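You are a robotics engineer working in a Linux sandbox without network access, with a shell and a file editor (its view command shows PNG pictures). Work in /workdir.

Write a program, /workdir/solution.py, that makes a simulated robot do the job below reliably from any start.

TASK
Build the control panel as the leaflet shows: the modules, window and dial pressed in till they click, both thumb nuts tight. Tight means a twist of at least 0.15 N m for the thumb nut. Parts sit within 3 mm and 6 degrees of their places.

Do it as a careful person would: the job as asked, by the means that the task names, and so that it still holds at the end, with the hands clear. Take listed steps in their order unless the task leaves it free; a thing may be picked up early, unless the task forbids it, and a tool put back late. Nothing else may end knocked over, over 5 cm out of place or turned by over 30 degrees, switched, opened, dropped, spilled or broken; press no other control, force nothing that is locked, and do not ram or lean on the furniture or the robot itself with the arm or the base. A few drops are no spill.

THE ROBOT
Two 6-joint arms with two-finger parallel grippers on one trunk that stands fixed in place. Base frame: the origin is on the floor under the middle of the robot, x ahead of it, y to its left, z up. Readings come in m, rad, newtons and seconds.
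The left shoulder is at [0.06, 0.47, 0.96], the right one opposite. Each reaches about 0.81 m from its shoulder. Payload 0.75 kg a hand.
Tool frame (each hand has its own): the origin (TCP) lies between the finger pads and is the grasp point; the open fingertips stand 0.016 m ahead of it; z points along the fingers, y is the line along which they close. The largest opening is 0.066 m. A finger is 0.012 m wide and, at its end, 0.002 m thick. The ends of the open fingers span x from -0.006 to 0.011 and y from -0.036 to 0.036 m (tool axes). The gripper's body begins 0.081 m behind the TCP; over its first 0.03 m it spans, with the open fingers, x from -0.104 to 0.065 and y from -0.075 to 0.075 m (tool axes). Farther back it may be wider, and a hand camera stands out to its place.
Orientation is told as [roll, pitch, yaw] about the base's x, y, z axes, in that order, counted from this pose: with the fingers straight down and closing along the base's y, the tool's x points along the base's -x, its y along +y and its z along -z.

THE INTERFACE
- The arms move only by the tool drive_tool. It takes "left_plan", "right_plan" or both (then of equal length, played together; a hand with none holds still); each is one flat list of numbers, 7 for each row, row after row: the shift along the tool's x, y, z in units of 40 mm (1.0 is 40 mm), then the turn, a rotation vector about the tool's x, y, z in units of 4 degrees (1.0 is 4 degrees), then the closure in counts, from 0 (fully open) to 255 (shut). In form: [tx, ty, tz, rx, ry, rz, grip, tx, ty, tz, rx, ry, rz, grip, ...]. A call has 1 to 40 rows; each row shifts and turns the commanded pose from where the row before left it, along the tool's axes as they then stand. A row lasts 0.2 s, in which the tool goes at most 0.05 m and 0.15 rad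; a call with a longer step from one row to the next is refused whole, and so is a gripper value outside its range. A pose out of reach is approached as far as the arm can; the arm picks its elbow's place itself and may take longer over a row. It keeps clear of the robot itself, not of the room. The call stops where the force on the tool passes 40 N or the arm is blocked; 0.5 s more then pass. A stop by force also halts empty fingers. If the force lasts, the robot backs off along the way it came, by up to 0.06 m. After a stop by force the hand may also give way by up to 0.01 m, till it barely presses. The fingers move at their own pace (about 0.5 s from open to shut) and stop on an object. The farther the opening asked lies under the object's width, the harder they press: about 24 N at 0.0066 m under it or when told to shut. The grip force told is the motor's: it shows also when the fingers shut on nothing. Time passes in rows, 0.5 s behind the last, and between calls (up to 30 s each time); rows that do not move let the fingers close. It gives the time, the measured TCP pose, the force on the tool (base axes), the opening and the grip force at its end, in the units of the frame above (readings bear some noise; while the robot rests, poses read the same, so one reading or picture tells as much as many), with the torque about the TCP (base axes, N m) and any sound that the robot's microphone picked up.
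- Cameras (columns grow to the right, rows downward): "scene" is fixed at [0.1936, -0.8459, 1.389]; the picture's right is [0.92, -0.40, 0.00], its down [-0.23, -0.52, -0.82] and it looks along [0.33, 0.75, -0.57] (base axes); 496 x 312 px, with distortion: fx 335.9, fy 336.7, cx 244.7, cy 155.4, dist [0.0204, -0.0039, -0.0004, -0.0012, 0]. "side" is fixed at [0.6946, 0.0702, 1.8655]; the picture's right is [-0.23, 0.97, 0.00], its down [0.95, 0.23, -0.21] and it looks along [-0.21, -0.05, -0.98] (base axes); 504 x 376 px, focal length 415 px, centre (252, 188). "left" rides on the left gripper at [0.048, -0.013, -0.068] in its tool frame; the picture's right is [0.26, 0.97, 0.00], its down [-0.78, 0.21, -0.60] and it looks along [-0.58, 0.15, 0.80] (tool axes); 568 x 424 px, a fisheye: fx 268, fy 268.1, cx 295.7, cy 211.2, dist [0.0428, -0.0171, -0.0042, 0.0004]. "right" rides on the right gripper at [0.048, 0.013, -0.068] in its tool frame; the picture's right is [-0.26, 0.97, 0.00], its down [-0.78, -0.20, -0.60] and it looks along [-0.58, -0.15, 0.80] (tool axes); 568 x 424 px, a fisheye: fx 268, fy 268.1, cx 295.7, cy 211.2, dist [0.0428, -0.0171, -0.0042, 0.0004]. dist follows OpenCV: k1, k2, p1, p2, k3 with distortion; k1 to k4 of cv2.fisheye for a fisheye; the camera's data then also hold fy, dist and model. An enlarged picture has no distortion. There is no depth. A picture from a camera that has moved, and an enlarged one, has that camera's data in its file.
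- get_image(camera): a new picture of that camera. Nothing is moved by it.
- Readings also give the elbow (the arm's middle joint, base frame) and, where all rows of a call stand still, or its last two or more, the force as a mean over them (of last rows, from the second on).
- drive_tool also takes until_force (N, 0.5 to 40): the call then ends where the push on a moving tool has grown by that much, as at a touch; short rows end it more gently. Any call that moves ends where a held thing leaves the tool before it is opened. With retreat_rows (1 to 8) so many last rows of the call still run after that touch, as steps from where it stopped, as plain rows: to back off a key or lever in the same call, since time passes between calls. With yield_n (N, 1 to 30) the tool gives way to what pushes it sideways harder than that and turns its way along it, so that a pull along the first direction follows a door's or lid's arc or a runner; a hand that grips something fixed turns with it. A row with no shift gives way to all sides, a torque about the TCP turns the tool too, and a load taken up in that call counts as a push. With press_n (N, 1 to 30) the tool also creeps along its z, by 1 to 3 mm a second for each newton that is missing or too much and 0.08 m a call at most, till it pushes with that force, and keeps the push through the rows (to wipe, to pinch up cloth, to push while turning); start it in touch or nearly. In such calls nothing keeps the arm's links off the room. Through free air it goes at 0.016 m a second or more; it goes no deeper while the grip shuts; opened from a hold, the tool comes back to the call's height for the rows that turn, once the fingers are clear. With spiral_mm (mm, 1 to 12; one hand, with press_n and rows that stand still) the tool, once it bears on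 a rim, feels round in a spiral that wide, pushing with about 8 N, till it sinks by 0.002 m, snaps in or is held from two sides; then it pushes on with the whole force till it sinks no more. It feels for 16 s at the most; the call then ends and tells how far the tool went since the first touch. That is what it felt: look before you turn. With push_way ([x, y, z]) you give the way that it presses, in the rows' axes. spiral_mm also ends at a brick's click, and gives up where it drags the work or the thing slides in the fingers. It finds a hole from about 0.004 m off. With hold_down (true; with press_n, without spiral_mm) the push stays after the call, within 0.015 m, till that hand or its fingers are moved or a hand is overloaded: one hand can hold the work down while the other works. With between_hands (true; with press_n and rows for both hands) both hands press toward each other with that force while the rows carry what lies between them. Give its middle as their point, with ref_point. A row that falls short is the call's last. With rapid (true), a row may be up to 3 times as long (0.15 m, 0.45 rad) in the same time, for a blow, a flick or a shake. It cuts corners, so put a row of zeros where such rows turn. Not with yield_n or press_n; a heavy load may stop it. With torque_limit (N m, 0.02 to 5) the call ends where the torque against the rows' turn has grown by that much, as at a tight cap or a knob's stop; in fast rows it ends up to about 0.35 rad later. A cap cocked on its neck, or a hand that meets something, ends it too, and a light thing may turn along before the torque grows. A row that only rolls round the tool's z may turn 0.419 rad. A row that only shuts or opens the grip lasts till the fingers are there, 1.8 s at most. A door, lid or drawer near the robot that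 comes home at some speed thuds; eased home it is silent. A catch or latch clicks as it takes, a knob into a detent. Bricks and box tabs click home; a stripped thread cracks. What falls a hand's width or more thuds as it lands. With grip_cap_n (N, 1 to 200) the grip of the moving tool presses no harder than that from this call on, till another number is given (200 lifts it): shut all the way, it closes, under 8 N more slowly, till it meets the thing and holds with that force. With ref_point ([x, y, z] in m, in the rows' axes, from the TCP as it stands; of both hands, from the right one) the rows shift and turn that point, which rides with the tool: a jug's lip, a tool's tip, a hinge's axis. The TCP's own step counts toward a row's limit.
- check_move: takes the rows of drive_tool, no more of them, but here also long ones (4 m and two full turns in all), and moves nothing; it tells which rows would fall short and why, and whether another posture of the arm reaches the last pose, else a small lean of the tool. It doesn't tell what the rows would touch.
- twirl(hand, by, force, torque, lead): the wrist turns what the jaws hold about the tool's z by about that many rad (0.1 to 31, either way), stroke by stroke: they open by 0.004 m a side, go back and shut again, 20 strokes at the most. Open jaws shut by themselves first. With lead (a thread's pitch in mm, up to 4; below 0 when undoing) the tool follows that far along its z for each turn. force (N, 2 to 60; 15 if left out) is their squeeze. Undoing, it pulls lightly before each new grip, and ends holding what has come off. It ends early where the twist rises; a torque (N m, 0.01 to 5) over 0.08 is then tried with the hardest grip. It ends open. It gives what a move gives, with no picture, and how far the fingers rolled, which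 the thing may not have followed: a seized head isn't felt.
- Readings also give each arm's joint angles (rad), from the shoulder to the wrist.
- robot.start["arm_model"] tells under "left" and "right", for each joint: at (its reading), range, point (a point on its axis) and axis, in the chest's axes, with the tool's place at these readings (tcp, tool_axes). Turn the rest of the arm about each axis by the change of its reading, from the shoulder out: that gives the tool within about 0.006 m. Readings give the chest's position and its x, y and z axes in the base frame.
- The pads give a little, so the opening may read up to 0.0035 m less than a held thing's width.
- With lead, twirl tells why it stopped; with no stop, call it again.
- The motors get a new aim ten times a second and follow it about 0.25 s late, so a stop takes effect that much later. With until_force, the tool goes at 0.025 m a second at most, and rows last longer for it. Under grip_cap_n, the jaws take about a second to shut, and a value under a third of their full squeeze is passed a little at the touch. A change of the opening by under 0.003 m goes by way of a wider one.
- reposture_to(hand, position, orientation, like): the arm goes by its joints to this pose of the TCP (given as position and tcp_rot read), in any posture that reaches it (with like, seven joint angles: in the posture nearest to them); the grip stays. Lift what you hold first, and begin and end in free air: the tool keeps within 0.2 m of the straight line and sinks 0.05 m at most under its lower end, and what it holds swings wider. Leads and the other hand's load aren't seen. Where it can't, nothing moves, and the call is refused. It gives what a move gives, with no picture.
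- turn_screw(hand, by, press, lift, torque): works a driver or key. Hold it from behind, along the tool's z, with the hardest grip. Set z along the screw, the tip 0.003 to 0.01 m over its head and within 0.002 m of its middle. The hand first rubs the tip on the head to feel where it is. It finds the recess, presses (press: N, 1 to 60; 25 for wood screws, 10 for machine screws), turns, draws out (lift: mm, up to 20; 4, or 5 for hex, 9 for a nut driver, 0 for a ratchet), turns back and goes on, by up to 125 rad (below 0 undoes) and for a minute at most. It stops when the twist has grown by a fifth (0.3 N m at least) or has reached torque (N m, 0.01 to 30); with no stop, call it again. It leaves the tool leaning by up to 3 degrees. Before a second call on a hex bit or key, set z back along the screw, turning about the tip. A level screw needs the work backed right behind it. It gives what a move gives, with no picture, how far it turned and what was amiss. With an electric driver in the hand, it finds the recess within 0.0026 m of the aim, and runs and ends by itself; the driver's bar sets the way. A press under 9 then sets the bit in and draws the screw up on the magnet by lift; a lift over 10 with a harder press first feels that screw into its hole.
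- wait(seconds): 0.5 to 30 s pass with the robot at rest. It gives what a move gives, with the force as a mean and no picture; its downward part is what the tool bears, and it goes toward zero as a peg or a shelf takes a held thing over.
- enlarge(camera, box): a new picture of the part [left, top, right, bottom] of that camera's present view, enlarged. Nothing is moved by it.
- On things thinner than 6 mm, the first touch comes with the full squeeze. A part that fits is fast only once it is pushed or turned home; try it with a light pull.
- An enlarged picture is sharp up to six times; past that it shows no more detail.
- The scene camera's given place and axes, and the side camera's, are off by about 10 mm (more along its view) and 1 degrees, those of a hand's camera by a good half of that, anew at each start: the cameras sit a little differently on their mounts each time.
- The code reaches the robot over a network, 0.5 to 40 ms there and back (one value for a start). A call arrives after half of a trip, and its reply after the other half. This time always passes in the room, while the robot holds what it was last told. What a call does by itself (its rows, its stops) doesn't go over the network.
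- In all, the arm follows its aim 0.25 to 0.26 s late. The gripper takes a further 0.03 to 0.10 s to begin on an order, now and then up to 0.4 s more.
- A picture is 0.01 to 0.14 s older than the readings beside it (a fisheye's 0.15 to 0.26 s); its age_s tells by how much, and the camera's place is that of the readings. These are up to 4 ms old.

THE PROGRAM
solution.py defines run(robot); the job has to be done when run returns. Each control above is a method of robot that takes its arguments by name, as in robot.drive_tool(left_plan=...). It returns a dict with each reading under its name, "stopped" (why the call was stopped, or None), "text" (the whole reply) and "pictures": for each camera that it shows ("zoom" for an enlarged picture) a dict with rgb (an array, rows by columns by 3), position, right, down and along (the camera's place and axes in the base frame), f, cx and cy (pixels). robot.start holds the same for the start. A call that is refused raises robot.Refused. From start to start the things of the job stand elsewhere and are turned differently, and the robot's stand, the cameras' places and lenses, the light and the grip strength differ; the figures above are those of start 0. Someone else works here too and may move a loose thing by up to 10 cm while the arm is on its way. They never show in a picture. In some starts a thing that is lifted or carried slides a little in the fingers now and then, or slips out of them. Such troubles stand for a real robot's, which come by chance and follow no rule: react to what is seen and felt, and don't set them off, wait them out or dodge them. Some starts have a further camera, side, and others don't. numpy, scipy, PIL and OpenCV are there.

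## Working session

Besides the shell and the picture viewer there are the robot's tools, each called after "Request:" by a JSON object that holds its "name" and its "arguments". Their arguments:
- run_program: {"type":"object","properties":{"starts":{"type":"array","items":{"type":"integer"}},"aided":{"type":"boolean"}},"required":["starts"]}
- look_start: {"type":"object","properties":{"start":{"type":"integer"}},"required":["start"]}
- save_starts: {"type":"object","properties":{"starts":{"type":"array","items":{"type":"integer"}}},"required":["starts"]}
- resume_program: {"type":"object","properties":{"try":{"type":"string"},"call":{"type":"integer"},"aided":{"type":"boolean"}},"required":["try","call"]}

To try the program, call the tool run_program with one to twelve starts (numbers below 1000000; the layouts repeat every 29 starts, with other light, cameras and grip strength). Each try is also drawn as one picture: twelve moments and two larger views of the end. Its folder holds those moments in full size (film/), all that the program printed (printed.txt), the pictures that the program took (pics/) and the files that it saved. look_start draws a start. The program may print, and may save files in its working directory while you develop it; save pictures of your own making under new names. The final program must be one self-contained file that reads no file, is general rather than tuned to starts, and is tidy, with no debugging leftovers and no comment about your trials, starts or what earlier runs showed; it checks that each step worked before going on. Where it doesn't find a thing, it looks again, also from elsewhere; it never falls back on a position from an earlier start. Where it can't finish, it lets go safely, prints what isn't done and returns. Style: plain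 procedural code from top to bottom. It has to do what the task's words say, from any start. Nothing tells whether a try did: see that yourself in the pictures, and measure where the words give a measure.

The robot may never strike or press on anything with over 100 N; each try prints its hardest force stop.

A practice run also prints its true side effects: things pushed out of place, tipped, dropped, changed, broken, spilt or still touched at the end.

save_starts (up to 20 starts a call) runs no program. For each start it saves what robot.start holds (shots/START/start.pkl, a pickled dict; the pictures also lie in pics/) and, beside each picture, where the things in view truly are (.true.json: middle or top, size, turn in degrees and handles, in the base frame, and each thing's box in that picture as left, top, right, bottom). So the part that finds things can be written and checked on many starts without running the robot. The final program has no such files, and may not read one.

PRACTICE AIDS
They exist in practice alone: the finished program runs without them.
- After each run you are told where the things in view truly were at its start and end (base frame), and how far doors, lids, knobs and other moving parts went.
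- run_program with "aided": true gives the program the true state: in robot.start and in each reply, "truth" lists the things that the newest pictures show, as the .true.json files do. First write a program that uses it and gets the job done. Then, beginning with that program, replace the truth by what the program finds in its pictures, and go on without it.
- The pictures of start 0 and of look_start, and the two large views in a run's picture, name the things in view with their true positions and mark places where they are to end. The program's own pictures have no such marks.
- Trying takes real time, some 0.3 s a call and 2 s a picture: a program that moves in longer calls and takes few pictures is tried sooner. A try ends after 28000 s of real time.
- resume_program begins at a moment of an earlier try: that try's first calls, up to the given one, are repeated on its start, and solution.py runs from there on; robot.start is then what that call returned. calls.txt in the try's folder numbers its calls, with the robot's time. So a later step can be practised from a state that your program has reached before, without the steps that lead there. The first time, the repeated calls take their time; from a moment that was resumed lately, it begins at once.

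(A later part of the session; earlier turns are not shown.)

```bash
cd /workdir; cat src/80_job.py src/45_planning.py
```

```text
# ---------------------------------------------------------------- the job

def handiest_place(bench, seats, leeway):
    """Where the panel can be slid to so that the seats lie best in reach, and how much better that is."""
    housing = bench["things"][0]
    pose, station = housing["pose"], bench["station"]
    heights = height_map(bench, [thing for thing in bench["things"] if thing["seat"] is not None])
    room = cv2.distanceTransform((np.abs(heights - station[2, 3]) < MM).astype(np.uint8), cv2.DIST_L2, 3) * CELL
    border = carry(pose, rim(HOUSING["solids"][0]["section"], 4 * MM)[0])
    x, y = np.mgrid[-0.25:0.251:0.005, -0.06:0.031:0.005].reshape(2, -1)
    shifts = np.vstack([np.zeros(3), np.c_[x, y, 0 * x] @ station[:3, :3].T])
    spots = carry(pose, np.array(seats) * MM) + shifts[:, None]
    spans = np.min([np.linalg.norm((spots - arm["shoulder"])[..., :2], axis=2) for arm in bench["arms"]], 0)
    costs = ((np.maximum(spans - UPRIGHT_SPAN, 0) / leeway) ** 2).mean(1) + np.linalg.norm(shifts, axis=1) / 0.2
    needed = min(room[cells(border)].min() - MM, 8 * MM)
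    for i in np.argsort(costs):
        if room[cells(border + np.linspace(0, shifts[i], 30)[:, None])].min() >= needed:
            return shifted(pose, shifts[i]), costs[0] - costs[i]


def slide_panel(bench, target):
    """Grips a bare stud, or a nut that isn't tight yet, and slides the panel toward the target pose."""
    housing, loose = bench["things"][0], []
    housing["pinches"] = []
    for x, y in POST_SPOTS:
        stud = carry(housing["pose"], np.array([x, y, 42]) * MM)
        nuts = [nut for nut in things_named(bench, "thumb nut")
                if nut["pose"] is not None and np.linalg.norm(middle_of(nut) - stud) < 0.012]
        if not nuts or nuts[0]["seat"] is None:
            housing["pinches"].append(((x, y, 45), ANY_WAY, 22, 0) if nuts else ((x, y, 38.5), ANY_WAY, 6, 0))
            loose += nuts
    grips = grips_of(housing)[0]
    way = np.linalg.norm((target @ grips - housing["pose"] @ grips)[:, :2, 3], axis=1)
    onward = np.array([strain(arm, target @ grips) for arm in bench["arms"]]) + (way.max() - way) / 0.003
    choice = best_grip(bench, housing, onward, danger_zones(height_map(bench, [housing, *loose])))
    if choice["cost"] >= 80:
        raise RuntimeError("the panel's studs are out of reach")
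    arm = choice["arm"]
    note(" slide panel", arm["name"], choice["cost"], difference(target, housing["pose"]) / U)
    grasp(bench, housing, choice)
    start = housing["pose"]
    end = nudged(start, difference(target, start) * [1, 1, 0, 0, 0, 1])
    try:
        move(arm, end @ inverse(start) @ tool_pose(arm), pace=0.15)
        place_panel(bench, end)
    finally:
        release(bench, arm, choice["gap"])
    find_panel(bench)
    for nut in loose:
        nut["pose"] = housing["pose"] @ inverse(start) @ nut["pose"]
    note(" slid panel", difference(target, housing["pose"]) / U)


def bring_into_reach(bench, seats, leeway):
    for _ in range(4):
        target, gain = handiest_place(bench, seats, leeway)
        if gain < 0.15:
            break
        slide_panel(bench, target)


def is_seated(bench, thing, seat):
    """Whether the part, which has just been looked at, is in its seat; a nut may still be up its stud."""
    if np.linalg.norm(difference(thing["pose"], bench["things"][0]["pose"] @ seat)[:3]) > 0.03:
        return False
    if is_large(thing):
        off = inverse(bench["things"][0]["pose"] @ seat) @ thing["pose"]
        note(" seated?", difference(off, np.eye(4)) / U)
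        return abs(yaw_of(off)) < 10 * DEG and np.abs(carry(off, thing["model"]["corners"][::2])[:, 2]).max() < 5 * MM
    view = look(nearest_arm(bench, middle_of(thing)), middle_of(thing), 0.14)
    if not sight_panel(bench, view):
        find_panel(bench)
    goal = min(goals_of(bench, thing, seat), key=lambda goal: np.linalg.norm(difference(thing["pose"], goal)[3:]))
    if thing["name"] == "thumb nut":
        goal = shifted(goal, np.clip(thing["pose"][2, 3] - goal[2, 3], 0, 6 * MM) * Z)
    sight, miss = unit(middle_of(thing) - view["pose"][:3, 3]), middle_of(thing) - carry(goal, thing["model"]["middle"])
    angles = np.abs(difference(thing["pose"], goal)[3:]) / DEG
    note(" seated?", miss / MM, angles)
    return (np.linalg.norm(miss - 0.55 * (miss @ sight) * sight) < 3 * MM and np.hypot(*angles[:2]) < 8
            and (angles[2] < 4.5 or len(thing["alike"]) >= 24))


def press_home(bench, part):
    """Presses the clicking parts again while a click is missing, those nearest to this part first."""
    others = [thing for thing in bench["things"] if thing["seat"] is not None and "pop" in bench["sounds"]]
    for thing in [part] + sorted(others, key=lambda thing: np.linalg.norm(middle_of(thing) - middle_of(part))):
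        if thing["name"] in CLICKING and clicks_missing(bench):
            press_again(bench, thing)


def is_done(bench, thing, seat):
    """Looks for the part, and if it is in its seat, makes it fast. Tells whether that has come about."""
    name = thing["name"]
    if bench["sounds"][:1] == ["due"] and not clicks_missing(bench) and name != "dial":
        return True
    find(bench, thing)
    if not is_seated(bench, thing, seat):
        return False
    if name == "thumb nut":
        screw_down(bench, thing)
    elif not is_large(thing):
        press_home(bench, thing)
    return bench["sounds"] != ["due"]


def fit_part(bench, number):
    """Does one step of the leaflet, looking and trying again till it is done."""
    name, place = STEPS[number]
    seat = frame(None, np.array(place) * MM)
    spot = carry(bench["things"][0]["pose"], seat[:3, 3])
    loose = [thing for thing in things_named(bench, name) if thing["seat"] is None]
    thing = min(loose, key=lambda t: 9 if t["pose"] is None else np.linalg.norm(middle_of(t) - spot))
    bench["sounds"].clear()
    for attempt in range(8):
        try:
            note("STEP", number, name, attempt, "call", calls(bench))
            if name == "thumb nut":
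                bring_into_reach(bench, [place], 0.015)
            elif number == 1:
                bring_into_reach(bench, [place for _, place in STEPS], 0.07)
            if is_done(bench, thing, seat):
                thing["seat"] = seat
                place_panel(bench, panel_top(bench)["pose"] @ inverse(panel_top(bench)["seat"]))
                note("DONE", name, bench["sounds"])
                return
            carry_toward_seat(bench, thing, seat)
        except RuntimeError as trouble:
            note("TROUBLE", str(trouble)[:150])
            with suppress(RuntimeError):
                let_go(bench)
                if "panel" in str(trouble):
                    find_panel(bench)
    raise LookupError(f"the {name} doesn't get into its seat")


def run(robot):
    robot = Log(robot)
    bench = take_stock(robot)
    find_front(bench)
    for number in ONLY:
        try:
            fit_part(bench, number)
        except LookupError as trouble:
            note("GIVE UP", trouble)
            if number == 0 or robot.last["time"] > 1900:
                break
    for arm in bench["arms"]:
        park(arm)


# ---------------------------------------------------------------- room to move

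CELL = 1.5 * MM
MAP_CORNER = np.array([0.1, -0.9])
MAP_SPOTS = MAP_CORNER + CELL * np.moveaxis(np.mgrid[:600, :1200], 0, -1)
PAD = np.array([3, 0, 12.5]) * MM
# Corners of a finger in the tool's frame, y counted from its pad: at its tip, then farther back.
FINGER = np.array([[-1.06, 0, 14.85], [9.0, 0, 14.85], [8.8, 2.1, 14.85], [-1.06, 2.1, 14.85],
                   [-13.5, 3.4, -20], [16, 3.4, -20], [15.7, 17.6, -20], [-13.5, 17.6, -20]]) * MM
KNUCKLE = np.array([[-13.5, 3.4, -20], [16, 3.4, -20], [19, 14, -26], [19, 45, -26], [27, 45, -42],
                    [27, 12, -42], [-26, 7, -55], [22, 7, -55], [-20, 45, -55]]) * MM
PALM = np.array([(x, y, z) for x, z in ((-104, -81), (-110, -111), (-40, -81), (65, -81), (75, -111))
                 for y in (-75, -45, -15, 15, 45, 75)] + [(60, -15, -62), (60, 15, -62)]) * MM


def pivoted(vector):
    """A turn about the point between the pads, in the tool's frame."""
    return frame(turn(vector), PAD - turn(vector) @ PAD)


def on_finger(points, side, gap):
    return (points + gap / 2 * Y) * [1, side, 1]


def hand_points(gap):
    """Points on the outside of the hand, in the tool's frame."""
    rings = np.array([FINGER[:4] + part * (FINGER[4:] - FINGER[:4]) for part in (0, 0.1, 0.22, 0.4, 0.65, 1, 1.5)])
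    finger = np.vstack([*rings, *(rings + np.roll(rings, 1, axis=1)) / 2])
    return np.vstack([on_finger(finger, -1, gap), on_finger(finger, 1, gap), PALM])


def cells(points):
    index = np.round((points[..., :2] - MAP_CORNER) / CELL).astype(int).clip(0, np.array(MAP_SPOTS.shape[:2]) - 1)
    return index[..., 0], index[..., 1]


def stamp(heights, model, pose):
    """Raises a map of heights by a model."""
    rows, columns = cells(carry(pose, model["corners"]))
    box = np.s_[rows.min():rows.max() + 1, columns.min():columns.max() + 1]
    tops = top_heights(model, pose, MAP_SPOTS[box].reshape(-1, 2))
    heights[box] = np.maximum(heights[box], tops.reshape(heights[box].shape))


def height_map(bench, without=()):
    """The heights of the bench and of all that is known to lie on it, apart from the given things."""
    heights = bench["fixtures"].copy()
    for thing in bench["things"]:
        if thing["pose"] is not None and not any(thing is other for other in without):
            stamp(heights, thing["model"], thing["pose"])
    return heights


def widened(heights, margin):
    size = 2 * round(margin * MM / CELL) + 1
    return cv2.dilate(heights, cv2.getStructuringElement(cv2.MORPH_ELLIPSE, (size, size)))


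def danger_zones(heights):
    """Maps to keep above, each with the cost of a millimetre below it."""
    return [(heights, 2.0), (widened(heights, 3), 0.35), (widened(heights, 7.5), 0.08)]


def crowding(zones, tool, gap):
    """The cost of the hand's nearness to other things."""
    points = carry(tool, hand_points(gap))
    points[-len(PALM):, 2] -= 5 * MM
    index = cells(points)
    return sum(cost * np.clip((heights[index] - points[:, 2]).max() / MM, 0, 6 + 10 * cost) for heights, cost in zones)


# ---------------------------------------------------------------- planning grips and stopovers

STOPOVER_COST = 2.5
HOPELESS = 1e3


def strain(arm, tools, shifts=np.zeros(3)):
    """The cost of holding the tool at each of these poses, moved by the shifts."""
    side, along = tools[..., :3, 0], tools[..., :3, 2]
    wrist = tools[..., :3, 3] - TOOL_LENGTH * along - arm["shoulder"] + shifts
    span = np.hypot(wrist[..., 0], wrist[..., 1])
    length = np.hypot(span, wrist[..., 2])
    rise, crook = np.arctan2(wrist[..., 2], span), np.arccos(np.minimum(length / ARM_LENGTH, 1))
    forearm = wrist * (np.cos(rise - crook) / span)[..., None]
    forearm[..., 2] = np.sin(rise - crook)
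    bend = np.arccos((forearm * along).sum(-1).clip(-1, 1)) / DEG
    roll = np.abs(np.arctan2((forearm * tools[..., :3, 1]).sum(-1), -(forearm * side).sum(-1))) / DEG
    lean = np.arccos((-along[..., 2]).clip(-1, 1)) / DEG
    excess = ((length - 0.574) / 0.012, (0.26 - span) / 0.025, (18 - (rise + crook) / DEG) / 3, (35 - bend) / 10,
              (bend - 105) / 7, (roll - 135) / 10, np.minimum(0.19 - wrist[..., 0], -0.02 - wrist[..., 2]) / 0.015,
              (0.16 - np.linalg.norm(from_rack(arm, tools, shifts), axis=-1)) / 0.01)
    return (lean / 25) ** 2 + (roll / 220) ** 2 + sum(np.maximum(e, 0) ** 4 for e in excess)


def grips_of(thing):
    """All ways to grip a thing: the tool's poses in its frame, and the widths and drawbacks."""
    tools, details = [], []
    for middle, yaws, width, drawback in thing["pinches"]:
        for yaw in yaws:
            for pitch in np.arange(-180, 180, 10 if len(yaws) > 2 else 5):
                rotation = turn(Z * yaw * DEG) @ turn(Y * pitch * DEG) @ TOOL_DOWN
                tools.append(frame(rotation, np.array(middle) * MM - rotation @ PAD))
                details.append((width * MM, drawback))
    return np.array(tools), *np.transpose(details)


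def stopovers(bench, thing, heights):
    """Where the thing could be put down: for each of some poses, the shifts that give room, and their costs."""
    model, station = thing["model"], bench["station"]
    large = model["radius"] > 0.1
    x, y = np.mgrid[-0.4:0.41:0.03, -0.2:0.09:0.03].reshape(2, -1)
    spots = np.vstack([carry(station, np.c_[x, y, 0 * x]), thing["origin"][:3, 3]])
    floor = bench["fixtures"] if large else ground(station, MAP_SPOTS)
    free = (heights < floor + MM) & (heights < station[2, 3] + 0.012) & (large | (floor > station[2, 3] - MM))
    room = cv2.distanceTransform(free.astype(np.uint8), cv2.DIST_L2, 3) * CELL
    upright = thing["origin"][2, 2] > 0.7
    result = []
    for up in [Z] if upright else [Z, X, -X, Y, -Y][:5 if thing["folds"] == 1 else 4 if thing["folds"] else 2]:
        for yaw in np.arange(0, 1 if up[2] and len(thing["alike"]) >= 24 else 360, 15) * DEG + yaw_of(thing["origin"]):
            pose = resting(model, turn(Z * yaw) @ upward(up), np.zeros(2), 0)
            low, high = model["corners"][[0, -1]]
            body = np.stack(np.meshgrid(*map(np.linspace, low, high, (model["size"] / 0.009).astype(int) + 2)), -1)
            index = cells(spots[:, None] + carry(pose, body.reshape(-1, 3)))
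            margins = room[index].min(1)
            shifts = np.c_[spots[:, :2], floor[index].max(1)]
            costs = ((0.008 if large else 0.016) / (margins + 1e-4)) ** 2
            costs += 3 * (floor[index] < station[2, 3] - MM).mean(1) + 2 * (model["size"] @ np.abs(up) > 0.04)
            if (costs < 4).any():
                result.append((pose, shifts[costs < 4], costs[costs < 4]))
    return result


def opening(width, play):
    return min(width + 2 * play * MM, FULL_GAP)


def seating_costs(arm, thing, goals, grips, widths, zones):
    """For each grip the cost of bringing the thing to the handiest of the goals, and which one that is."""
    tools = goals[:, None] @ grips
    costs = 1.5 * strain(arm, tools)
    for i, j in np.argwhere(costs < 15):
        costs[i, j] += crowding(zones, shifted(tools[i, j], 2.5 * MM * Z), opening(widths[j], 2))
    return np.where(costs < 15, costs, HOPELESS).min(0), costs.argmin(0)


def plan_route(bench, thing, goals):
    """The cheapest way to get the thing to a goal, by way of stopovers where one grip can't do it.

    Gives the first grip, and the stopovers with what it costs to go on from each.
    """
    arms, heights = bench["arms"], height_map(bench, [thing])
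    zones = danger_zones(heights)
    grips, widths, drawbacks = grips_of(thing)
    some_goals = goals if len(goals) < 24 else goals[:1]
    onward = np.array([seating_costs(arm, thing, some_goals, grips, widths, zones)[0] for arm in arms]) + drawbacks
    stops = []
    for pose, shifts, costs in stopovers(bench, thing, heights):
        tools = pose @ grips
        usable = np.flatnonzero((tools[:, 2, :3] @ PALM.T).min(1) + tools[:, 2, 3] > 3 * MM)
        holding = np.array([strain(arm, tools[usable], shifts[:, None]) for arm in arms])
        if len(usable):
            stops.append({"pose": pose, "shifts": shifts, "costs": costs, "usable": usable, "holding": holding})
    for _ in range(4):
        for stop in stops:
            usable, holding = stop["usable"], stop["holding"]
            stop["onward"] = (holding + onward[:, None, usable]).min((0, 2)) + stop["costs"] + STOPOVER_COST
            through = (holding + stop["onward"][:, None]).min(1) + drawbacks[usable]
            onward[:, usable] = np.minimum(onward[:, usable], through)
    return best_grip(bench, thing, onward, danger_zones(height_map(bench)) if is_large(thing) else zones), stops


def best_grip(bench, thing, onward, zones):
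    """The cheapest grip on the thing as it lies. Where need be the hand is canted, and the thing gives way."""
    grips, widths, _ = grips_of(thing)
    cants = np.arange(-30, 31, 7.5)
    tools = thing["pose"] @ grips[:, None] @ np.array([pivoted(X * cant * DEG) for cant in cants])
    costs = np.array([strain(arm, tools) for arm in bench["arms"]]) + onward[..., None] + np.abs(cants) / 5
    best = {"cost": HOPELESS}
    for k, i, j in np.transpose(np.unravel_index(np.argsort(costs, axis=None)[:1500], costs.shape)):
        if costs[k, i, j] > best["cost"]:
            break
        failures = sum(np.exp(-np.sum((tools[i, j, :3, :3] - tried) ** 2) / 0.3) for tried in thing["failed"])
        for play, drawback in ((8, 0), (4.5, 0.5)):
            gap = opening(widths[i], play)
            for rise in (0, 2):
                tool = shifted(tools[i, j], rise * MM * Z)
                cost = costs[k, i, j] + 2 * failures + drawback + rise / 3 + crowding(zones, tool, gap)
                if cost < best["cost"]:
                    best = {"cost": cost, "arm": bench["arms"][k], "reach": inverse(thing["pose"]) @ tool,
                            "grip": grips[i], "width": widths[i], "gap": gap}
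    return best


def best_stopover(bench, hold, stops):
    """The cheapest stopover for the thing in the hand: its cost and the thing's pose there."""
    thing, options = hold["thing"], []
    for stop in stops:
        poses = stop["pose"] @ thing["alike"][::1 + thing["reversible"]]
        costs = strain(hold["arm"], poses @ hold["grip"], stop["shifts"][:, None]) + stop["onward"][:, None]
        options += [(costs[i, j], shifted(poses[j], stop["shifts"][i])) for i, j in enumerate(costs.argmin(1))]
    zones, gap = danger_zones(height_map(bench, [thing])), opening(hold["width"], 5)
    options = [(cost + crowding(zones, pose @ hold["grip"], gap), pose)
               for cost, pose in sorted(options, key=lambda o: o[0])[:300]]
    return min(options, key=lambda o: o[0], default=(HOPELESS, thing["origin"]))
```

```bash
cd /workdir; cat src/50_looking.py src/60_knowing.py
```

```text
# ---------------------------------------------------------------- looking with the hands

REACH = 0.585


def finger_shape(gap):
    """The fingers' outline as the hand's own camera sees it."""
    rows = []
    for side in (-1, 1):
        corner = on_finger(FINGER, side, gap)
        for i, j, outward, face, count in ((0, 4, -X, -side * Y, 24), (0, 1, Z, -side * Y, 10), (2, 6, side * Y, X, 24)):
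            for point in np.linspace(corner[i], corner[j], 2 * count + 1)[1::2]:
                rows.append([*point, *unit(corner[j] - corner[i]), *outward, *face, 0, -1, 1])
    return {"edges": np.array(rows), "solids": []}


def picture_pose(picture):
    axes = np.transpose([picture["right"], picture["down"], picture["along"]])
    return frame(turn(turn_vector(axes)), picture["position"])


def camera_mount(arm, errors):
    return nudged(arm["mount"], errors[6:])


def look(arm, points, margin=0.0):
    """An enlarged picture of the points, and of margin metres round them, ready for fitting."""
    lens = arm["lens"]
    mount = camera_mount(arm, arm["errors"])
    seen = carry(inverse(tool_pose(arm) @ mount), np.atleast_2d(points))
    angle = np.arctan2(np.linalg.norm(seen[:, :2], axis=1), seen[:, 2])[:, None].clip(0, 1.2)
    radius = lens["f"] * angle * np.polyval([*lens["dist"][::-1], 1], angle ** 2)
    pixels = [lens["cx"], lens["cy"]] + radius * unit(seen[:, :2])
    border = lens["f"] * np.arctan(margin / np.linalg.norm(seen, axis=1, keepdims=True))
    height, width = lens["rgb"].shape[:2]
    low = np.clip((pixels - border).min(0), [50, 0], [width - 110, height - 80])
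    high = np.clip((pixels + border).max(0), low + 80, [width - 30, height])
    picture = arm["robot"].enlarge(camera=arm["name"], box=[float(v) for v in (*low, *high)])["pictures"]["zoom"]
    aim = arm["angles"] + arm["lag"]
    arm["angles"] = solve(arm, picture_pose(picture) @ inverse(arm["mount"]), arm["angles"])
    arm["lag"] = aim - arm["angles"]
    view = dict(make_view(picture, tool_pose(arm) @ mount), target=np.atleast_2d(points).mean(0), white=arm["white"])
    covered = np.zeros(view["free"].shape, np.uint8)
    for side in (-1, 1):
        for piece in (FINGER, KNUCKLE):
            corners = project(view, carry(inverse(mount), on_finger(piece, side, arm["gap"])))
            cv2.fillConvexPoly(covered, cv2.convexHull(corners.clip(-2e4, 2e4).astype(np.int32)), 1)
    view["free"] = cv2.distanceTransform(1 - covered, cv2.DIST_L2, 3) > 2 + 0.006 * view["f"]
    return view


def stretch(arm, poses):
    """How far the wrist lies from the shoulder."""
    return np.linalg.norm(poses[..., :3, 3] - TOOL_LENGTH * poses[..., :3, 2] - arm["shoulder"], axis=-1)


def viewpoint(arm, target, distance, twist=0.0, lean=-12.0, roll=0.0, slant=20.0):
    """A pose in reach from which the camera sees the target, slant degrees off the fingers' direction.

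    The tool leans outward by lean degrees, or by more where the target is too far for that.
    """
    eye = camera_mount(arm, arm["errors"])[:3, 3]
    spot = eye + distance * (np.cos(slant * DEG) * Z - np.sin(slant * DEG) * unit(eye * [1, 1, 0]))
    outward = unit((target - arm["shoulder"]) * [1, 1, 0])
    for lean in np.arange(lean, 60, 2):
        leaning = (lean * np.cross(-Z, outward) + roll * outward) * DEG
        pose = posed(arm, target, leaning, twist * DEG)
        pose = shifted(pose, target - carry(pose, spot))
        if stretch(arm, pose) < REACH - 0.015:
            break
    return pose


def park(arm):
    """Takes the arm up and aside, clear of the other one."""
    pose = tool_pose(arm)
    wrist = carry(pose, -TOOL_LENGTH * Z) - arm["shoulder"]
    raised = unit(wrist * [1, 1, 0]) * min(np.linalg.norm(wrist[:2]), 0.53) + max(wrist[2], 0.13) * Z
    home = posed(arm, arm["shoulder"] + [0.28, 0, 0.02], np.zeros(3), 0.0)
    if np.linalg.norm(difference(home, pose)[:3]) > 0.04:
        move(arm, shifted(pose, raised - wrist), home)


# ---------------------------------------------------------------- calibration

BENCH_GUESS = 0.75
# Views of the board: distance, twist, lean, roll, slant.
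CALIBRATION_VIEWS = [(0.24, 0, -10, 0, 20), (0.22, 35, 5, 8, 20), (0.20, 80, -5, 18, 22), (0.21, 135, 22, 0, 18),
                     (0.18, 45, 22, -14, 12), (0.21, -25, -12, -16, 22), (0.20, -85, 12, 0, 20)]


def green_patch(view):
    """Poses at which the largest green patch of the picture could be the board."""
    red, green, blue = np.log(view["smooth"] + 6).transpose(2, 0, 1)
    lit = green > np.median(green)
    patch = (green - red > np.median((green - red)[lit]) + 0.2) & (green - blue > np.median((green - blue)[lit]) + 0.1)
    labels, count = ndimage.label(ndimage.binary_closing(ndimage.binary_opening(patch), iterations=4))
    if not count:
        return []
    pixels = np.argwhere(labels == 1 + np.argmax(np.bincount(labels.ravel())[1:]))[:, ::-1]
    middle, sides, angle = cv2.minAreaRect(on_level(view, pixels, BENCH_GUESS + 0.01)[:, :2].astype(np.float32))
    yaw = angle * DEG + (np.pi / 2 if sides[1] > sides[0] else 0)
    eye = view["pose"][:3, 3]
    return [frame(turn(Z * (yaw + half)), eye + scale * ([*middle, BENCH_GUESS + 0.01] - eye))
            for scale in (1, 0.296 / max(*sides, 0.15)) for half in (0, np.pi)]


def calibrate(arms, sightings, board):
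    """The joints' zero errors, the cameras' mounting errors and the board's pose that explain the sightings."""
    scale = np.r_[np.tile(np.r_[np.array([2, 1, 1, 3, 3, 3]) * DEG, [6 * MM] * 3, [0.7 * DEG] * 3], len(arms)),
                  [50 * MM] * 3, 2 * DEG, 2 * DEG, 20 * DEG]
    level = frame(turn(Z * yaw_of(board)), board[:3, 3])

    def misfits(x):
        x = x * scale
        result = []
        for k, angles, seen, weights in sightings:
            errors = x[12 * k:12 * k + 12]
            camera = camera_mount(arms[k], errors)
            if angles is not None:
                camera = inverse(nudged(level, x[-6:])) @ chain(arms[k], angles + errors[:6])[0] @ camera
            misfit = weights @ difference(camera @ seen, np.eye(4))
            result.append(misfit / (1 + misfit @ misfit / 25) ** 0.25)
        return np.r_[np.concatenate(result), x / scale]

    start = np.r_[np.concatenate([arm["errors"] for arm in arms]), difference(board, level)]
    x = least_squares(misfits, start / scale, max_nfev=8).x * scale
    for k, arm in enumerate(arms):
        arm["errors"] = x[12 * k:12 * k + 12]
    return nudged(level, x[-6:])


def sighting(view, found, noise):
    """A fitted pose in the camera's frame, and weights for its misfit in the thing's own axes."""
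    axes = np.kron(np.eye(2), found["pose"][:3, :3])
    doubt = np.linalg.inv(axes.T @ found["information"] @ axes + np.eye(6)) + noise
    return inverse(view["pose"]) @ found["pose"], np.linalg.cholesky(np.linalg.inv(doubt)).T


def sight_fingers(arm, views):
    """Sightings of the fingers in (view, gap) pairs, at the one place that suits all the views best."""
    pairs = [(dict(view, pose=arm["mount"], free=np.ones_like(view["free"]), maps={}), finger_shape(gap)) for view, gap in views]
    guesses = [seek(*pair, np.eye(4), shift, 0, tilt=0.7)["pose"] for pair in pairs for shift in (8, 16)]
    fits = max(([fit(*pair, guess, spread(2, 0.5), reach=6) for pair in pairs] for guess in guesses),
               key=lambda fits: sum(found["share"] for found in fits))
    note(" fingers", np.array([10 * found["share"] for found in fits]))
    return [sighting(view, found, spread(0.15, 0.1)) for (view, _), found in zip(pairs, fits) if found["share"] > 0.7]


def find_board(arm):
    for aside in (0.0, 0.2, -0.2):
        target = np.array([0.45, aside, BENCH_GUESS])
        move(arm, viewpoint(arm, target, 0.34, twist=np.sign(arm["shoulder"][1]) * 45), rest=2)
        guesses = green_patch(look(arm, target, 0.4))
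        if guesses:
            view = look(arm, carry(guesses[0], BOARD["corners"]), 0.03)
            found = max((seek(view, BOARD, guess, 25, 4) for guess in guesses), key=lambda f: f["share"])
            if found["share"] > 0.55:
                return found["pose"]
    raise RuntimeError("the circuit board isn't found")


def calibrate_arms(arms):
    """Each hand looks at the board and at its own fingers from several sides. Gives the board's pose."""
    sightings = []
    for arm in arms[::-1]:
        park(arm)
    for k, arm in enumerate(arms):
        park(arms[1 - k])
        side = np.sign(arm["shoulder"][1])
        expected = find_board(arm)
        board = board if k else expected
        good, views = 0, []
        for n, (distance, twist, lean, roll, slant) in enumerate(CALIBRATION_VIEWS):
            arm["grip"] = 90 * (n % 2)
            target = expected[:3, 3] + side * 0.05 * Y
            move(arm, viewpoint(arm, target, distance, side * twist, lean, side * roll, slant), rest=2)
            view = look(arm, [target, carry(tool_pose(arm), np.array([-0.06, 0, 0.12]))], 0.12)
            views.append((view, arm["gap"]))
            found = seek(view, BOARD, expected, *((20, 3) if good < 3 else (8, 0)))
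            if found["share"] > 0.55:
                sightings.append((k, arm["angles"], *sighting(view, found, spread(0.5, 0.13))))
                expected = board = calibrate(arms, sightings, board)
                good += 1
        fingers = sight_fingers(arm, views)
        if good < 4 or not fingers:
            raise LookupError(f"the {arm['name']} hand doesn't see the circuit board and its fingers well enough")
        sightings += [(k, None, *seen) for seen in fingers]
        board = calibrate(arms, sightings, board)
    return board


# ---------------------------------------------------------------- keeping track of the things

def new_thing(name, pose=None):
    return dict(KINDS[name], name=name, pose=pose, seat=None, handled=False, failed=[])


def things_named(bench, name):
    return [thing for thing in bench["things"] if thing["name"] == name]


def middle_of(thing):
    return carry(thing["pose"], thing["model"]["middle"])


def is_large(thing):
    return thing["model"]["radius"] > 0.1


def neighbours(bench, thing, pose):
    """The things that may hide some of the thing at that pose."""
    return [(other["model"], other["pose"]) for other in bench["things"]
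            if other is not thing and other["pose"] is not None
            and np.linalg.norm(other["pose"][:3, 3] - pose[:3, 3]) < thing["model"]["radius"] + other["model"]["radius"] + 0.04]


def nearest_arm(bench, point):
    return min(bench["arms"], key=lambda arm: np.linalg.norm(point - arm["shoulder"])
               + 0.3 * np.linalg.norm(point - tool_pose(arm)[:3, 3]))


def travel(bench, arm, pose):
    """Takes the tool and its load over all obstacles to the pose, or as near above it as there is room."""
    for other in bench["arms"]:
        if other is not arm:
            park(other)
    hold, start = bench["hold"], tool_pose(arm)
    points = np.vstack([hand_points(gap) for gap in (arm["gap"], FULL_GAP * (1 - arm["grip"] / 255))])
    if hold:
        points = np.vstack([points, carry(inverse(hold["grip"]), hold["thing"]["model"]["skin"])])
    heights = widened(height_map(bench, [hold["thing"]] if hold else []), 15)
    heights = np.maximum(heights, bench["station"][2, 3] + 0.022)

    def least_height(tool):
        spots = carry(tool, points)
        return tool[2, 3] + (heights[cells(spots)] - spots[:, 2]).max()

    top = max(least_height(tool) for tool in between(arm, start, pose, 0.4)) + 0.018
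    over = [shifted(tool, max(top - tool[2, 3], 0) * Z) for tool in (start, pose)]
    move(arm, *over, pose, rest=2)
    if np.linalg.norm(difference(pose, tool_pose(arm))[:3]) > 8 * MM:
        note(" astray", difference(pose, tool_pose(arm)) / U)
        arm["in step"] = False
        move(arm, pose, rest=2)
    if hold:
        hold["thing"]["pose"] = tool_pose(arm) @ inverse(hold["grip"])


def look_at(bench, arm, target, distance, margin, twist=0.0, lean=-5.0):
    """Takes an open hand's camera to about that distance from the target, and looks."""
    heights = widened(height_map(bench), 15)
    for distance in distance + np.arange(0, 0.1, 0.01):
        pose = viewpoint(arm, target, distance, twist, lean, slant=17)
        points = carry(pose, hand_points(FULL_GAP))
        if (points[:, 2] > heights[cells(points)] + 0.012).all():
            break
    set_gap(arm, FULL_GAP)
    travel(bench, arm, pose)
    return look(arm, target, margin)


def survey(bench, shift=0.0, twist=0.0):
    """Pictures of the whole bench from above."""
    targets = [carry(bench["station"], np.array([x + shift, y, 0]))
               for x in np.arange(-0.45, 0.5, 0.18) for y in (-0.13, 0.04)]
    views = []
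    for arm in bench["arms"][::-1]:
        for target in sorted((t for t in targets if t[1] * arm["shoulder"][1] > 0), key=lambda t: abs(t[1])):
            x, y, _ = target - arm["shoulder"]
            views.append(look_at(bench, arm, target, 0.29, 0.16, twist - np.arctan2(y, x) / DEG))
    return views


def is_taken(bench, thing, pose):
    """Whether something else is known to be where the thing is guessed to be."""
    middle = carry(pose, thing["model"]["middle"])
    x, y, _ = carry(inverse(bench["station"]), middle)
    if y < -0.27 or bench["fixtures"][cells(middle)] > bench["station"][2, 3] + 0.012:
        return True
    if any(np.hypot(*(body["section"][0][:2] - [x, y])) < 4 * MM for body in STATION["solids"]):
        return True
    if any(name == thing["name"] and np.linalg.norm((spot - middle)[:2]) < 0.01 for name, spot in bench["mistakes"]):
        return True
    return not is_large(thing) and any(
        (np.abs(carry(inverse(other["pose"]), middle) - other["model"]["middle"]) < other["model"]["size"] / 2
         + 0.02 * np.abs(other["pose"][2, :3])).all()
        for other in bench["things"] if other["pose"] is not None and not (thing["handled"] and is_large(other)))


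def search(bench, views, things):
    """Gives the things the most convincing poses that the views show for them."""
    options = []
    for name in dict.fromkeys(thing["name"] for thing in things):
        alike, guesses = [thing for thing in things if thing["name"] == name], []
        thing = alike[0]
        for score, pose in scan([views] if is_large(thing) else [[view] for view in views], thing, bench["station"]):
            known = any(np.linalg.norm(difference(pose, other)[:3]) < 8 * MM for _, other in guesses)
            if len(guesses) < len(alike) + 7 and not known and not is_taken(bench, thing, pose):
                guesses.append((score, pose))
        for score, guess in guesses[:1 if is_large(thing) else None]:
            support, pose = (1, guess) if is_large(thing) else identify(views, thing, guess, neighbours(bench, thing, guess))
            if score + support > 1.3:
                options.append((score + support + 0.4 * (thing["model"]["radius"] > 0.02), alike, pose))
    for score, alike, pose in sorted(options, key=lambda option: -option[0]):
        thing = next((thing for thing in alike if thing["pose"] is None), None)
        if thing and not is_taken(bench, thing, pose):
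            thing["pose"] = pose
            note(" search", thing["name"], score, middle_of(thing) / MM)


def take_stock(robot):
    """Calibrates the arms, and finds the station and the things on it."""
    arms = [make_arm(robot, name) for name in ("right", "left")]
    board = calibrate_arms(arms)
    station = frame(turn(-Z * np.pi / 2), board[:3, 3] + [0.137, 0, -0.009])
    bench = {"arms": arms, "station": station, "hold": None, "mistakes": [], "sounds": [],
             "fixtures": np.full(MAP_SPOTS.shape[:2], station[2, 3], np.float32),
             "things": [new_thing("housing"), new_thing("circuit board", board)] + [new_thing(s[0]) for s in STEPS[1:]]}
    for arm in arms:
        arm["rack"], arm["sounds"] = station @ RACK_CORNER, bench["sounds"]
    views = survey(bench)
    station = bench["station"] = scan([views], KINDS["station"], station, np.arange(-110, -70, 0.5) * DEG)[0][1]
    bench["fixtures"] = ground(station, MAP_SPOTS).astype(np.float32)
    stamp(bench["fixtures"], STATION, station)
    stamp(bench["fixtures"], LEAFLET, station @ LEAFLET_STAND)
    x, y = np.mgrid[-0.44:0.44:0.01, -0.21:0.1:0.01].reshape(2, -1)
    mat = carry(station, np.c_[x, y, 0 * x][np.abs(x) > 0.16])
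    for arm in arms:
        arm["rack"] = station @ RACK_CORNER
        seen = [(view, pixels_of(view, mat)) for view in views if view["white"] is arm["white"]]
        colours = np.log(np.vstack([sample(v["smooth"], p[None])[0, in_sight(v, p)] for v, p in seen]) + 6)
        arm["white"][:] = np.median(colours - colours[:, 1:2], 0) + np.percentile(colours[:, 1], 70)
        note("arm", arm["errors"][:6] / DEG, arm["errors"][6:] / U, np.exp(arm["white"]))
    for large in (True, False):
        search(bench, views, [t for t in bench["things"] if t["pose"] is None and is_large(t) == large])
    return bench


def close_guesses(thing, pose, thorough):
    """The poses to try for a thing that lies about where the pose is."""
    model = thing["model"]
    if is_large(thing):
        tilts = (0, -3, 3, -6, 6, -10, 10)[:7 if thorough else 3]
        return [nudged(pose, np.r_[rise * MM * Z, pose[:3, :3] @ [2 * a, b, yaw] * DEG])
                for rise in (0, 7, -7) for a in tilts for b in tilts for yaw in (0, -1.5, 1.5)]
    spot, foot = carry(pose, model["middle"]), carry(pose, model["skin"])[:, 2].min()
    return [pose] + [resting(model, rotation, spot, foot) for rotation in orientations(thing, 15 if thorough else 90)]


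def tidied(thing, pose):
    """Of the poses that look alike, one with its top up, and if it is round, with its y level."""
    if thing["reversible"] and pose[2, 2] < 0:
        pose = reoriented(thing["model"], pose, pose[:3, :3] @ turn(np.pi * X))
    if len(thing["alike"]) >= 24:
        pose = pose @ frame(turn(Z * np.arctan2(pose[2, 1], pose[2, 0])))
    return pose


def with_dot(view, pose):
    """The buzzer's pose with its top at the end that has the light dot, or None if neither end shows."""
    facing = unit(view["pose"][:3, 3] - pose[:3, 3]) @ pose[:3, 2]
    ends = [pose, reoriented(BUZZER, pose, pose[:3, :3] @ turn(np.pi * X))][::1 if facing > 0 else -1]
    ring = rim((np.array([0, 0, 1, 1]), True), 0.4)[0]
    spots = (np.array([0.6, 3.6])[:, None, None] * ring + 15 * Z) * MM
    dot, face = np.median(np.log(sample(view["smooth"], pixels_of(view, carry(ends[0], spots))).mean(2) + 6), axis=1)
    note(" dot", facing, dot - face)
    return ends[int(dot - face < 0.15)] if abs(facing) > 0.3 else None


def grounded(bench, view, thing, pose):
    """The pose slid along the line of sight so that the thing neither floats nor sinks into the bench."""
    skin = carry(pose, thing["model"]["skin"])
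    floating = (skin[:, 2] - widened(height_map(bench, [thing]), 6)[cells(skin)]).min() - 3 * MM
    sunk = ground(bench["station"], skin + 0.01 * unit(skin - pose[:3, 3])).min() - skin[:, 2].min() - 4 * MM
    sight = view["pose"][:3, 3] - pose[:3, 3]
    return shifted(pose, sight / sight[2] * (max(sunk, 0) - max(floating, 0)))


def examine(bench, thing):
    """Looks closely at where the thing should be, if need be from several sides. Tells whether it is there."""
    arm, pose, radius, earlier = nearest_arm(bench, middle_of(thing)), thing["pose"], thing["model"]["radius"], []
    for twist, lean in ((0, 0), (70, 12), (-70, 12), (0, 22)):
        view = look_at(bench, arm, carry(pose, thing["model"]["middle"]), 0.14 + 0.7 * radius, radius + 0.022, twist, lean)
        others = neighbours(bench, thing, pose)
        score, found = recognise(view, thing, close_guesses(thing, pose, False), 12, others)
        if score < 0.75:
            score, found = max((score, found), recognise(view, thing, close_guesses(thing, pose, True), 12, others),
                               key=lambda r: r[0] + 0.06 * (r[1] is found))
        found = with_dot(view, found) if thing["name"] == "buzzer" else found
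        if found is None:
            continue
        found = tidied(thing, found if is_large(thing) else grounded(bench, view, thing, found))
        note(" examine", thing["name"], arm["name"], score, (carry(found, thing["model"]["middle"]) - middle_of(thing)) / MM,
             "tilt", np.arccos(found[2, 2]) / DEG, "foot", (carry(found, thing["model"]["skin"])[:, 2].min() - bench["station"][2, 3]) / MM)
        show(view, thing["model"], found, others, score)
        agreed = any(np.linalg.norm(found[:3, 3] - other[:3, 3]) < 5 * MM and found[:3, 2] @ other[:3, 2] > 0.98 for other in earlier)
        if score > 0.72 and found[2, 2] > 0.98 or score > (0.72 if is_large(thing) else 0.55) and agreed:
            thing["pose"] = found
            return True
        if score > 0.55:
            earlier += [reoriented(thing["model"], found, (found @ other)[:3, :3]) for other in thing["alike"][:2]]
            pose = found
    return False


def find(bench, thing):
    """Makes sure of the thing's pose: looks where it was, then round there, then over the whole bench."""
    last = None if thing["pose"] is None else middle_of(thing)
    if last is not None and examine(bench, thing):
        return
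    for attempt in range(last is None, 3):
        if attempt:
            views = survey(bench, 0.09 * attempt - 0.135, 60 * attempt - 90)
        else:
            last[2] = bench["station"][2, 3]
            views = [look_at(bench, nearest_arm(bench, last), last, 0.27, 0.16, twist) for twist in (-45, 45)]
        bench["mistakes"] = []
        for _ in range(2):
            thing["pose"] = None
            search(bench, views, [thing])
            if thing["pose"] is None:
                break
            if examine(bench, thing):
                return
            bench["mistakes"].append((thing["name"], middle_of(thing)))
    thing["pose"] = None
    raise LookupError(f"the {thing['name']} isn't found")


def place_panel(bench, pose):
    """Moves the housing and all that is fitted to it."""
    for thing in bench["things"]:
        if thing["seat"] is not None:
            thing["pose"] = pose @ thing["seat"]


def panel_top(bench):
    """The uppermost large part of the panel."""
    return [thing for thing in bench["things"] if thing["seat"] is not None and is_large(thing)][-1]


def sight_panel(bench, view):
    """Brings the panel's pose up to date from a view. Tells whether the view shows it."""
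    top = panel_top(bench)
    others = neighbours(bench, top, top["pose"])
    level = frame(turn(Z * yaw_of(top["pose"])), top["pose"][:3, 3])
    for shift, angle, needed in ((7, 1.5, 0.75), (24, 9, 0.55)):
        found = seek(view, top["model"], level, shift, angle, others, 0.3)
        note(" panel", found["share"], difference(found["pose"], level) / U)
        doubt = np.linalg.inv(found["information"] + np.linalg.inv(spread(10, [0.3, 0.3, 1])))
        if found["share"] > needed and np.trace(doubt[:3, :3]) < (1.5 * MM) ** 2 and found["pose"][2, 2] > 0.999:
            place_panel(bench, found["pose"] @ inverse(top["seat"]))
            show(view, top["model"], found["pose"], others, found["share"])
            return True
    show(view, top["model"], found["pose"], others, found["share"])
    return False


def find_panel(bench):
    """Looks at the panel from above, and seeks it if it has been moved. Gives the view."""
    top = panel_top(bench)
    for twist in (0, 60, -60):
        view = look_at(bench, nearest_arm(bench, middle_of(top)), middle_of(top), 0.26, 0.2, twist)
        if sight_panel(bench, view):
            return view
        yaws = yaw_of(top["pose"]) + np.arange(-45, 45, 1.5) * DEG
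        for score, pose in scan([[view]], top, shifted(bench["station"], top["seat"][2, 3] * Z), yaws)[:1]:
            if score > 0.6:
                place_panel(bench, pose @ inverse(top["seat"]))
    raise LookupError("the housing isn't found")


def find_front(bench):
    """Turns the housing's frame so that its front is the long wall with the light label."""
    housing = bench["things"][0]
    find(bench, housing)
    if housing["pose"][0, 1] < 0:
        housing["pose"] = housing["pose"] @ frame(turn(np.pi * Z))
    x, z = np.mgrid[-60:61:2, 6:15:2] * MM
    wall = carry(housing["pose"], np.dstack([x, 0 * x - 51 * MM, z]))
    view = look_at(bench, nearest_arm(bench, wall[30, 2]), wall[30, 2], 0.2, 0.08, lean=25)
    light = np.log(sample(view["smooth"], pixels_of(view, wall)).mean(2) + 6)
    contrast = np.median(light[np.abs(x) < 0.024]) - np.median(light[np.abs(x) > 0.032])
    note(" label", contrast)
    housing["seat"] = np.eye(4)
    if contrast < 0.2:
        housing["pose"] = housing["pose"] @ frame(turn(np.pi * Z))
```

```bash
cd /workdir; grep -A70 -m1 "STEP 3 buzzer" runs/029_start8/notes.txt | grep -v approach | cut -c1-150 | head -34; echo; grep -B3 -A8 "press again buzzer" runs/029_start8/notes.txt | cut -c1-150
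```

```text
287 STEP 3 buzzer 0 call 287 t=626 cpu=283
290  dot 0.96 1.07
290  examine buzzer left 0.86 [-0.9 1.5 -0.4] tilt 1.02 foot 0.22
290  plan left 2.01 lean 20.29 width 14.00 stretch 527.01
292  hover 0.72 [ 2.4 1.5 0. -0.5 -0. -0.2]
294  gap 12.70 14.00
296  hold 0.65 [-1.6 -0.2 -2.7 -0.2 0.8 0.1]
296  hold 0.65 [-1.6 -0.2 -2.7 -0.2 0.8 0.1]
296  hold 0.65 [-1.6 -0.1 -2.6 -0.5 1.1 -0.1]
296  seat cost 1.04 detour 5.14
298  hold 0.70 [ 0.1 -0.1 -0. 0.2 -0.3 -0.1]
298  hold 0.70 [ 0.1 -0.1 -0. 0.2 -0.3 -0.1]
299  panel 0.87 [-3.9 -1.8 -0.3 0.2 0.2 -0.1]
305 PECK buzzer r 3.50 lean 20 [-3. 2.3 1. ] [-3.7 2.6 0.9] [-0.2 -0.4 0. ]
306    TRUE buzzer [-50.2 -26.3] foot 13.00 yaw -67.00 tilt 1 housing [0.534, -0.045] -97.00
313 PECK buzzer r 3 lean 20 [ 0.7 1.3 -1.2] [ 0.2 1.5 -1.6] [-0.1 -0.1 0.3]
314    TRUE buzzer [-53.9 -28.8] foot 11.00 yaw -67.00 tilt 1 housing [0.534, -0.045] -97.00
323 PECK buzzer r 2.50 lean 20 [ 1.2 -1. 1.1] [ 1.3 1. -1.7] [-0.4 -0.3 0.1]
324    TRUE buzzer [-54.8 -29.9] foot 10.00 yaw -67.00 tilt 1 housing [0.534, -0.045] -97.00
330 PECK buzzer r 2 lean 20 [-0.9 -2. 0.9] [-1.6 -1.7 0.5] [-0.3 -0.7 -0.2]
331    TRUE buzzer [-54.3 -25.8] foot 13.00 yaw -67.00 tilt 1 housing [0.534, -0.045] -97.00
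336 PECK buzzer r 1.50 lean 20 [ 1.5 -0. -1. ] [ 0.8 0.6 -1.4] [-0.1 -0.4 0.2]
337    TRUE buzzer [-54.9 -28.9] foot 11.00 yaw -67.00 tilt 1 housing [0.534, -0.045] -97.00
344 PECK buzzer r 1 lean 20 [ 2.2 0.8 -1.1] [ 0.7 1. -1.6] [-0.2 -0.1 0. ]
345    TRUE buzzer [-53.9 -28.8] foot 11.00 yaw -67.00 tilt 1 housing [0.534, -0.045] -97.00
349  hold 0.69 [-0.1 0.2 0.6 0.1 1.3 -0. ]
349  hold 0.69 [-0.1 0.2 0.6 0.1 1.3 -0. ]
350  panel 0.87 [-0.7 0.5 0.1 0.1 0.4 0.2]
358 PECK buzzer r 0.50 lean 21 [-2.9 -0.1 3.1] [-2.1 -0.1 -0.2] [-0.4 -0.5 0.1]
359    TRUE buzzer [-53. -27.7] foot 12.00 yaw -67.00 tilt 2 housing [0.534, -0.045] -97.00
363 PECK buzzer r 0 lean 21 [-1. -0.2 2.3] [ 0.3 0.6 -2. ] [ 0. -0. 0.1]
364    TRUE buzzer [-53.8 -29.8] foot 11.00 yaw -67.00 tilt 2 housing [0.534, -0.045] -97.00
371 PECK buzzer r 0 lean 21 [ 0.4 1.7 -1.1] [ 0.4 1.1 -1.9] [-0.1 -0. 0. ]
372    TRUE buzzer [-52.9 -28.7] foot 11.00 yaw -67.00 tilt 2 housing [0.533, -0.044] -97.00

432  examine buzzer left 0.85 [ 1.6 -0.7 -5.9] tilt 1.14 foot 10.53
433  panel 0.86 [-0.1 2.7 0.3 0.1 0.2 0. ]
433  seated? [ 0.1 -0.6 1.5] [1.1 0.6 1. ]
433  press again buzzer 0.71
435  hover 0.82 [-0.4 -0. -0.1 0.8 -0.4 0.9]
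436    TEXT heard: snap
436   approach [ 1.3 -1.1 2.2] [ 4. -9. -8. 1. -1. 1.]
437   approach [ 0.9 -0.8 1.9] [ -6. -12. -17. 6. -4. -7.]
438   approach [-1.3 -0.8 0.2] [ -1. -41. -7. -3. -2. 2.]
440 DONE buzzer ['due', 'snap']
440 STEP 4 coding plug 0 call 440 t=766 cpu=286
442  examine coding plug left 0.85 [-1.7 1.4 0.3] tilt 0.25 foot -8.61
--
1094   press 20 [ 0.2 0.3 -0.8]
1095   press 25 [ 0.5 0.1 -1.1]
1096  press again selector switch 35.52
1096  press again buzzer 8.76
1098  panel 0.97 [ 1.9 1.5 0.4 -0. 0.4 -0.1]
1099   approach [-0.1 0.7 -3.2] [ -6. -8. 7. -0. -12. 2.]
1100   approach [-0.3 0.7 -3. ] [ -6. -7. 7. 3. -11. -1.]
1101   approach [-0.3 0.6 -3.1] [ -5. -10. 12. 1. -16. 10.]
1102   approach [-0.5 0.7 -3.1] [ -6. -17. 12. -2. -15. 7.]
1103   approach [-0.5 0.7 -3.2] [ -6. -20. 12. 3. -15. 7.]
1106   press 10 [ 0.2 -0.4 -0.2]
1107   press 15 [ 0.1 -0.5 -0.3]
```

```bash
cd /workdir; grep -A70 -m1 "STEP 5 relay" runs/029_start4/notes.txt | grep -v approach | cut -c1-150 | head -40
```

```text
492 STEP 5 relay 0 call 492 t=1024 cpu=448
495  examine relay left 0.98 [-0. -2.3 2.3] tilt 1.52 foot -0.12
495  plan left 7.24 lean 29.67 width 20.00 stretch 565.67
497  hover 0.90 [-0.6 -0.5 -0.3 0.8 1.9 1.3]
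499  gap 19.30 20.00
501  hold 0.96 [ 0.6 0. -5.4 0.7 -2.7 -0.8]
501  seat cost 14.20 detour 7.65
503  hold 0.94 [-0.2 -0. 0.3 0.1 -1.3 -0. ]
505  set down [ 2.3 -3.5 1.6 -0.6 -0.5 -0.2]
508 STEP 5 relay 1 call 508 t=1048 cpu=449
510  examine relay left 0.80 [-1.3 -0.1 -1.1] tilt 0.40 foot 0.38
510  plan left 3.10 lean 24.80 width 20.00 stretch 521.92
512  hover 0.82 [ 0.4 -0.1 0.2 -0.7 -0.3 -0.6]
515  gap 19.30 20.00
517  hold 0.95 [-0.1 0.2 -1.7 -0.4 0.6 0.7]
517  seat cost 5.59 detour 6.77
518  astray [ 0.6 -3.7 7.3 -0.5 -0.8 -0.3]
519  in step True [ -0.4 -12.6 -2.7 -1.9 -4.9 0.1]
521  hold 0.97 [ 0.6 -0.2 -0.5 -0.1 2.2 -0.2]
522  panel 0.80 [-0.7 -2.8 1.2 -0.1 0.2 -0.5]
527 PECK relay r 3.50 lean 27 [-3.7 1.1 -0.5] [-5. 0.8 -1. ] [-0.4 -0.4 0.2]
528    TRUE relay [-118. 29.8] foot 14.00 yaw 0.00 tilt 3 housing [0.549, -0.04] -95.00
533 PECK relay r 3 lean 27 [1.9 0.3 2.5] [0.9 0.1 1.1] [-0.2 -0.5 -0. ]
534    TRUE relay [-121.7 25.5] foot 16.00 yaw 0.00 tilt 3 housing [0.549, -0.039] -95.00
539 PECK relay r 2.50 lean 27 [ 1.5 -1.2 -0.7] [ 1.2 -1.5 -1.4] [-0.2 -0.2 -0.1]
540    TRUE relay [-122.4 29.5] foot 14.00 yaw -1.00 tilt 2 housing [0.548, -0.039] -94.00
545 PECK relay r 2 lean 27 [ 0.3 -2.5 -0.7] [-1.3 -2.2 -1.9] [-0.2 -0.5 0. ]
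546    TRUE relay [-121.5 31.6] foot 13.00 yaw -1.00 tilt 3 housing [0.548, -0.039] -94.00
550 PECK relay r 1.50 lean 27 [-1.1 -1.5 -0.8] [-1.7 -1.7 -1.5] [-0.3 -0.3 -0. ]
551    TRUE relay [-120.5 31.7] foot 13.00 yaw -1.00 tilt 3 housing [0.548, -0.039] -94.00
556 PECK relay r 1 lean 27 [-1. 0.7 -0.8] [-1.4 0.9 -1.2] [-0.2 -0.1 0.2]
557    TRUE relay [-119.4 29.7] foot 14.00 yaw -1.00 tilt 2 housing [0.548, -0.039] -94.00
561  hold 0.99 [-0.1 -0.1 0.1 0.2 0. -0.5]
562  panel 0.80 [-1.5 1. -0.2 -0.1 0.2 0.5]
566 PECK relay r 0.50 lean 27 [-0.5 0.2 0. ] [-1. -0.3 -1.2] [-0.4 -0.3 0.2]
567    TRUE relay [-120.3 28.7] foot 14.00 yaw -1.00 tilt 3 housing [0.547, -0.038] -94.00
573 PECK relay r 0 lean 27 [0.1 0.9 0.1] [-0.9 -0.4 -1.1] [-0. -0.5 0. ]
574    TRUE relay [-120.3 28.7] foot 14.00 yaw -1.00 tilt 3 housing [0.547, -0.038] -94.00
579 PECK relay r 0 lean 27 [-0.7 0.3 -0.9] [-1.5 -0.4 -1.2] [-0.1 -0.4 0.2]
580    TRUE relay [-120.4 29.7] foot 14.00 yaw -1.00 tilt 3 housing [0.547, -0.038] -94.00
```

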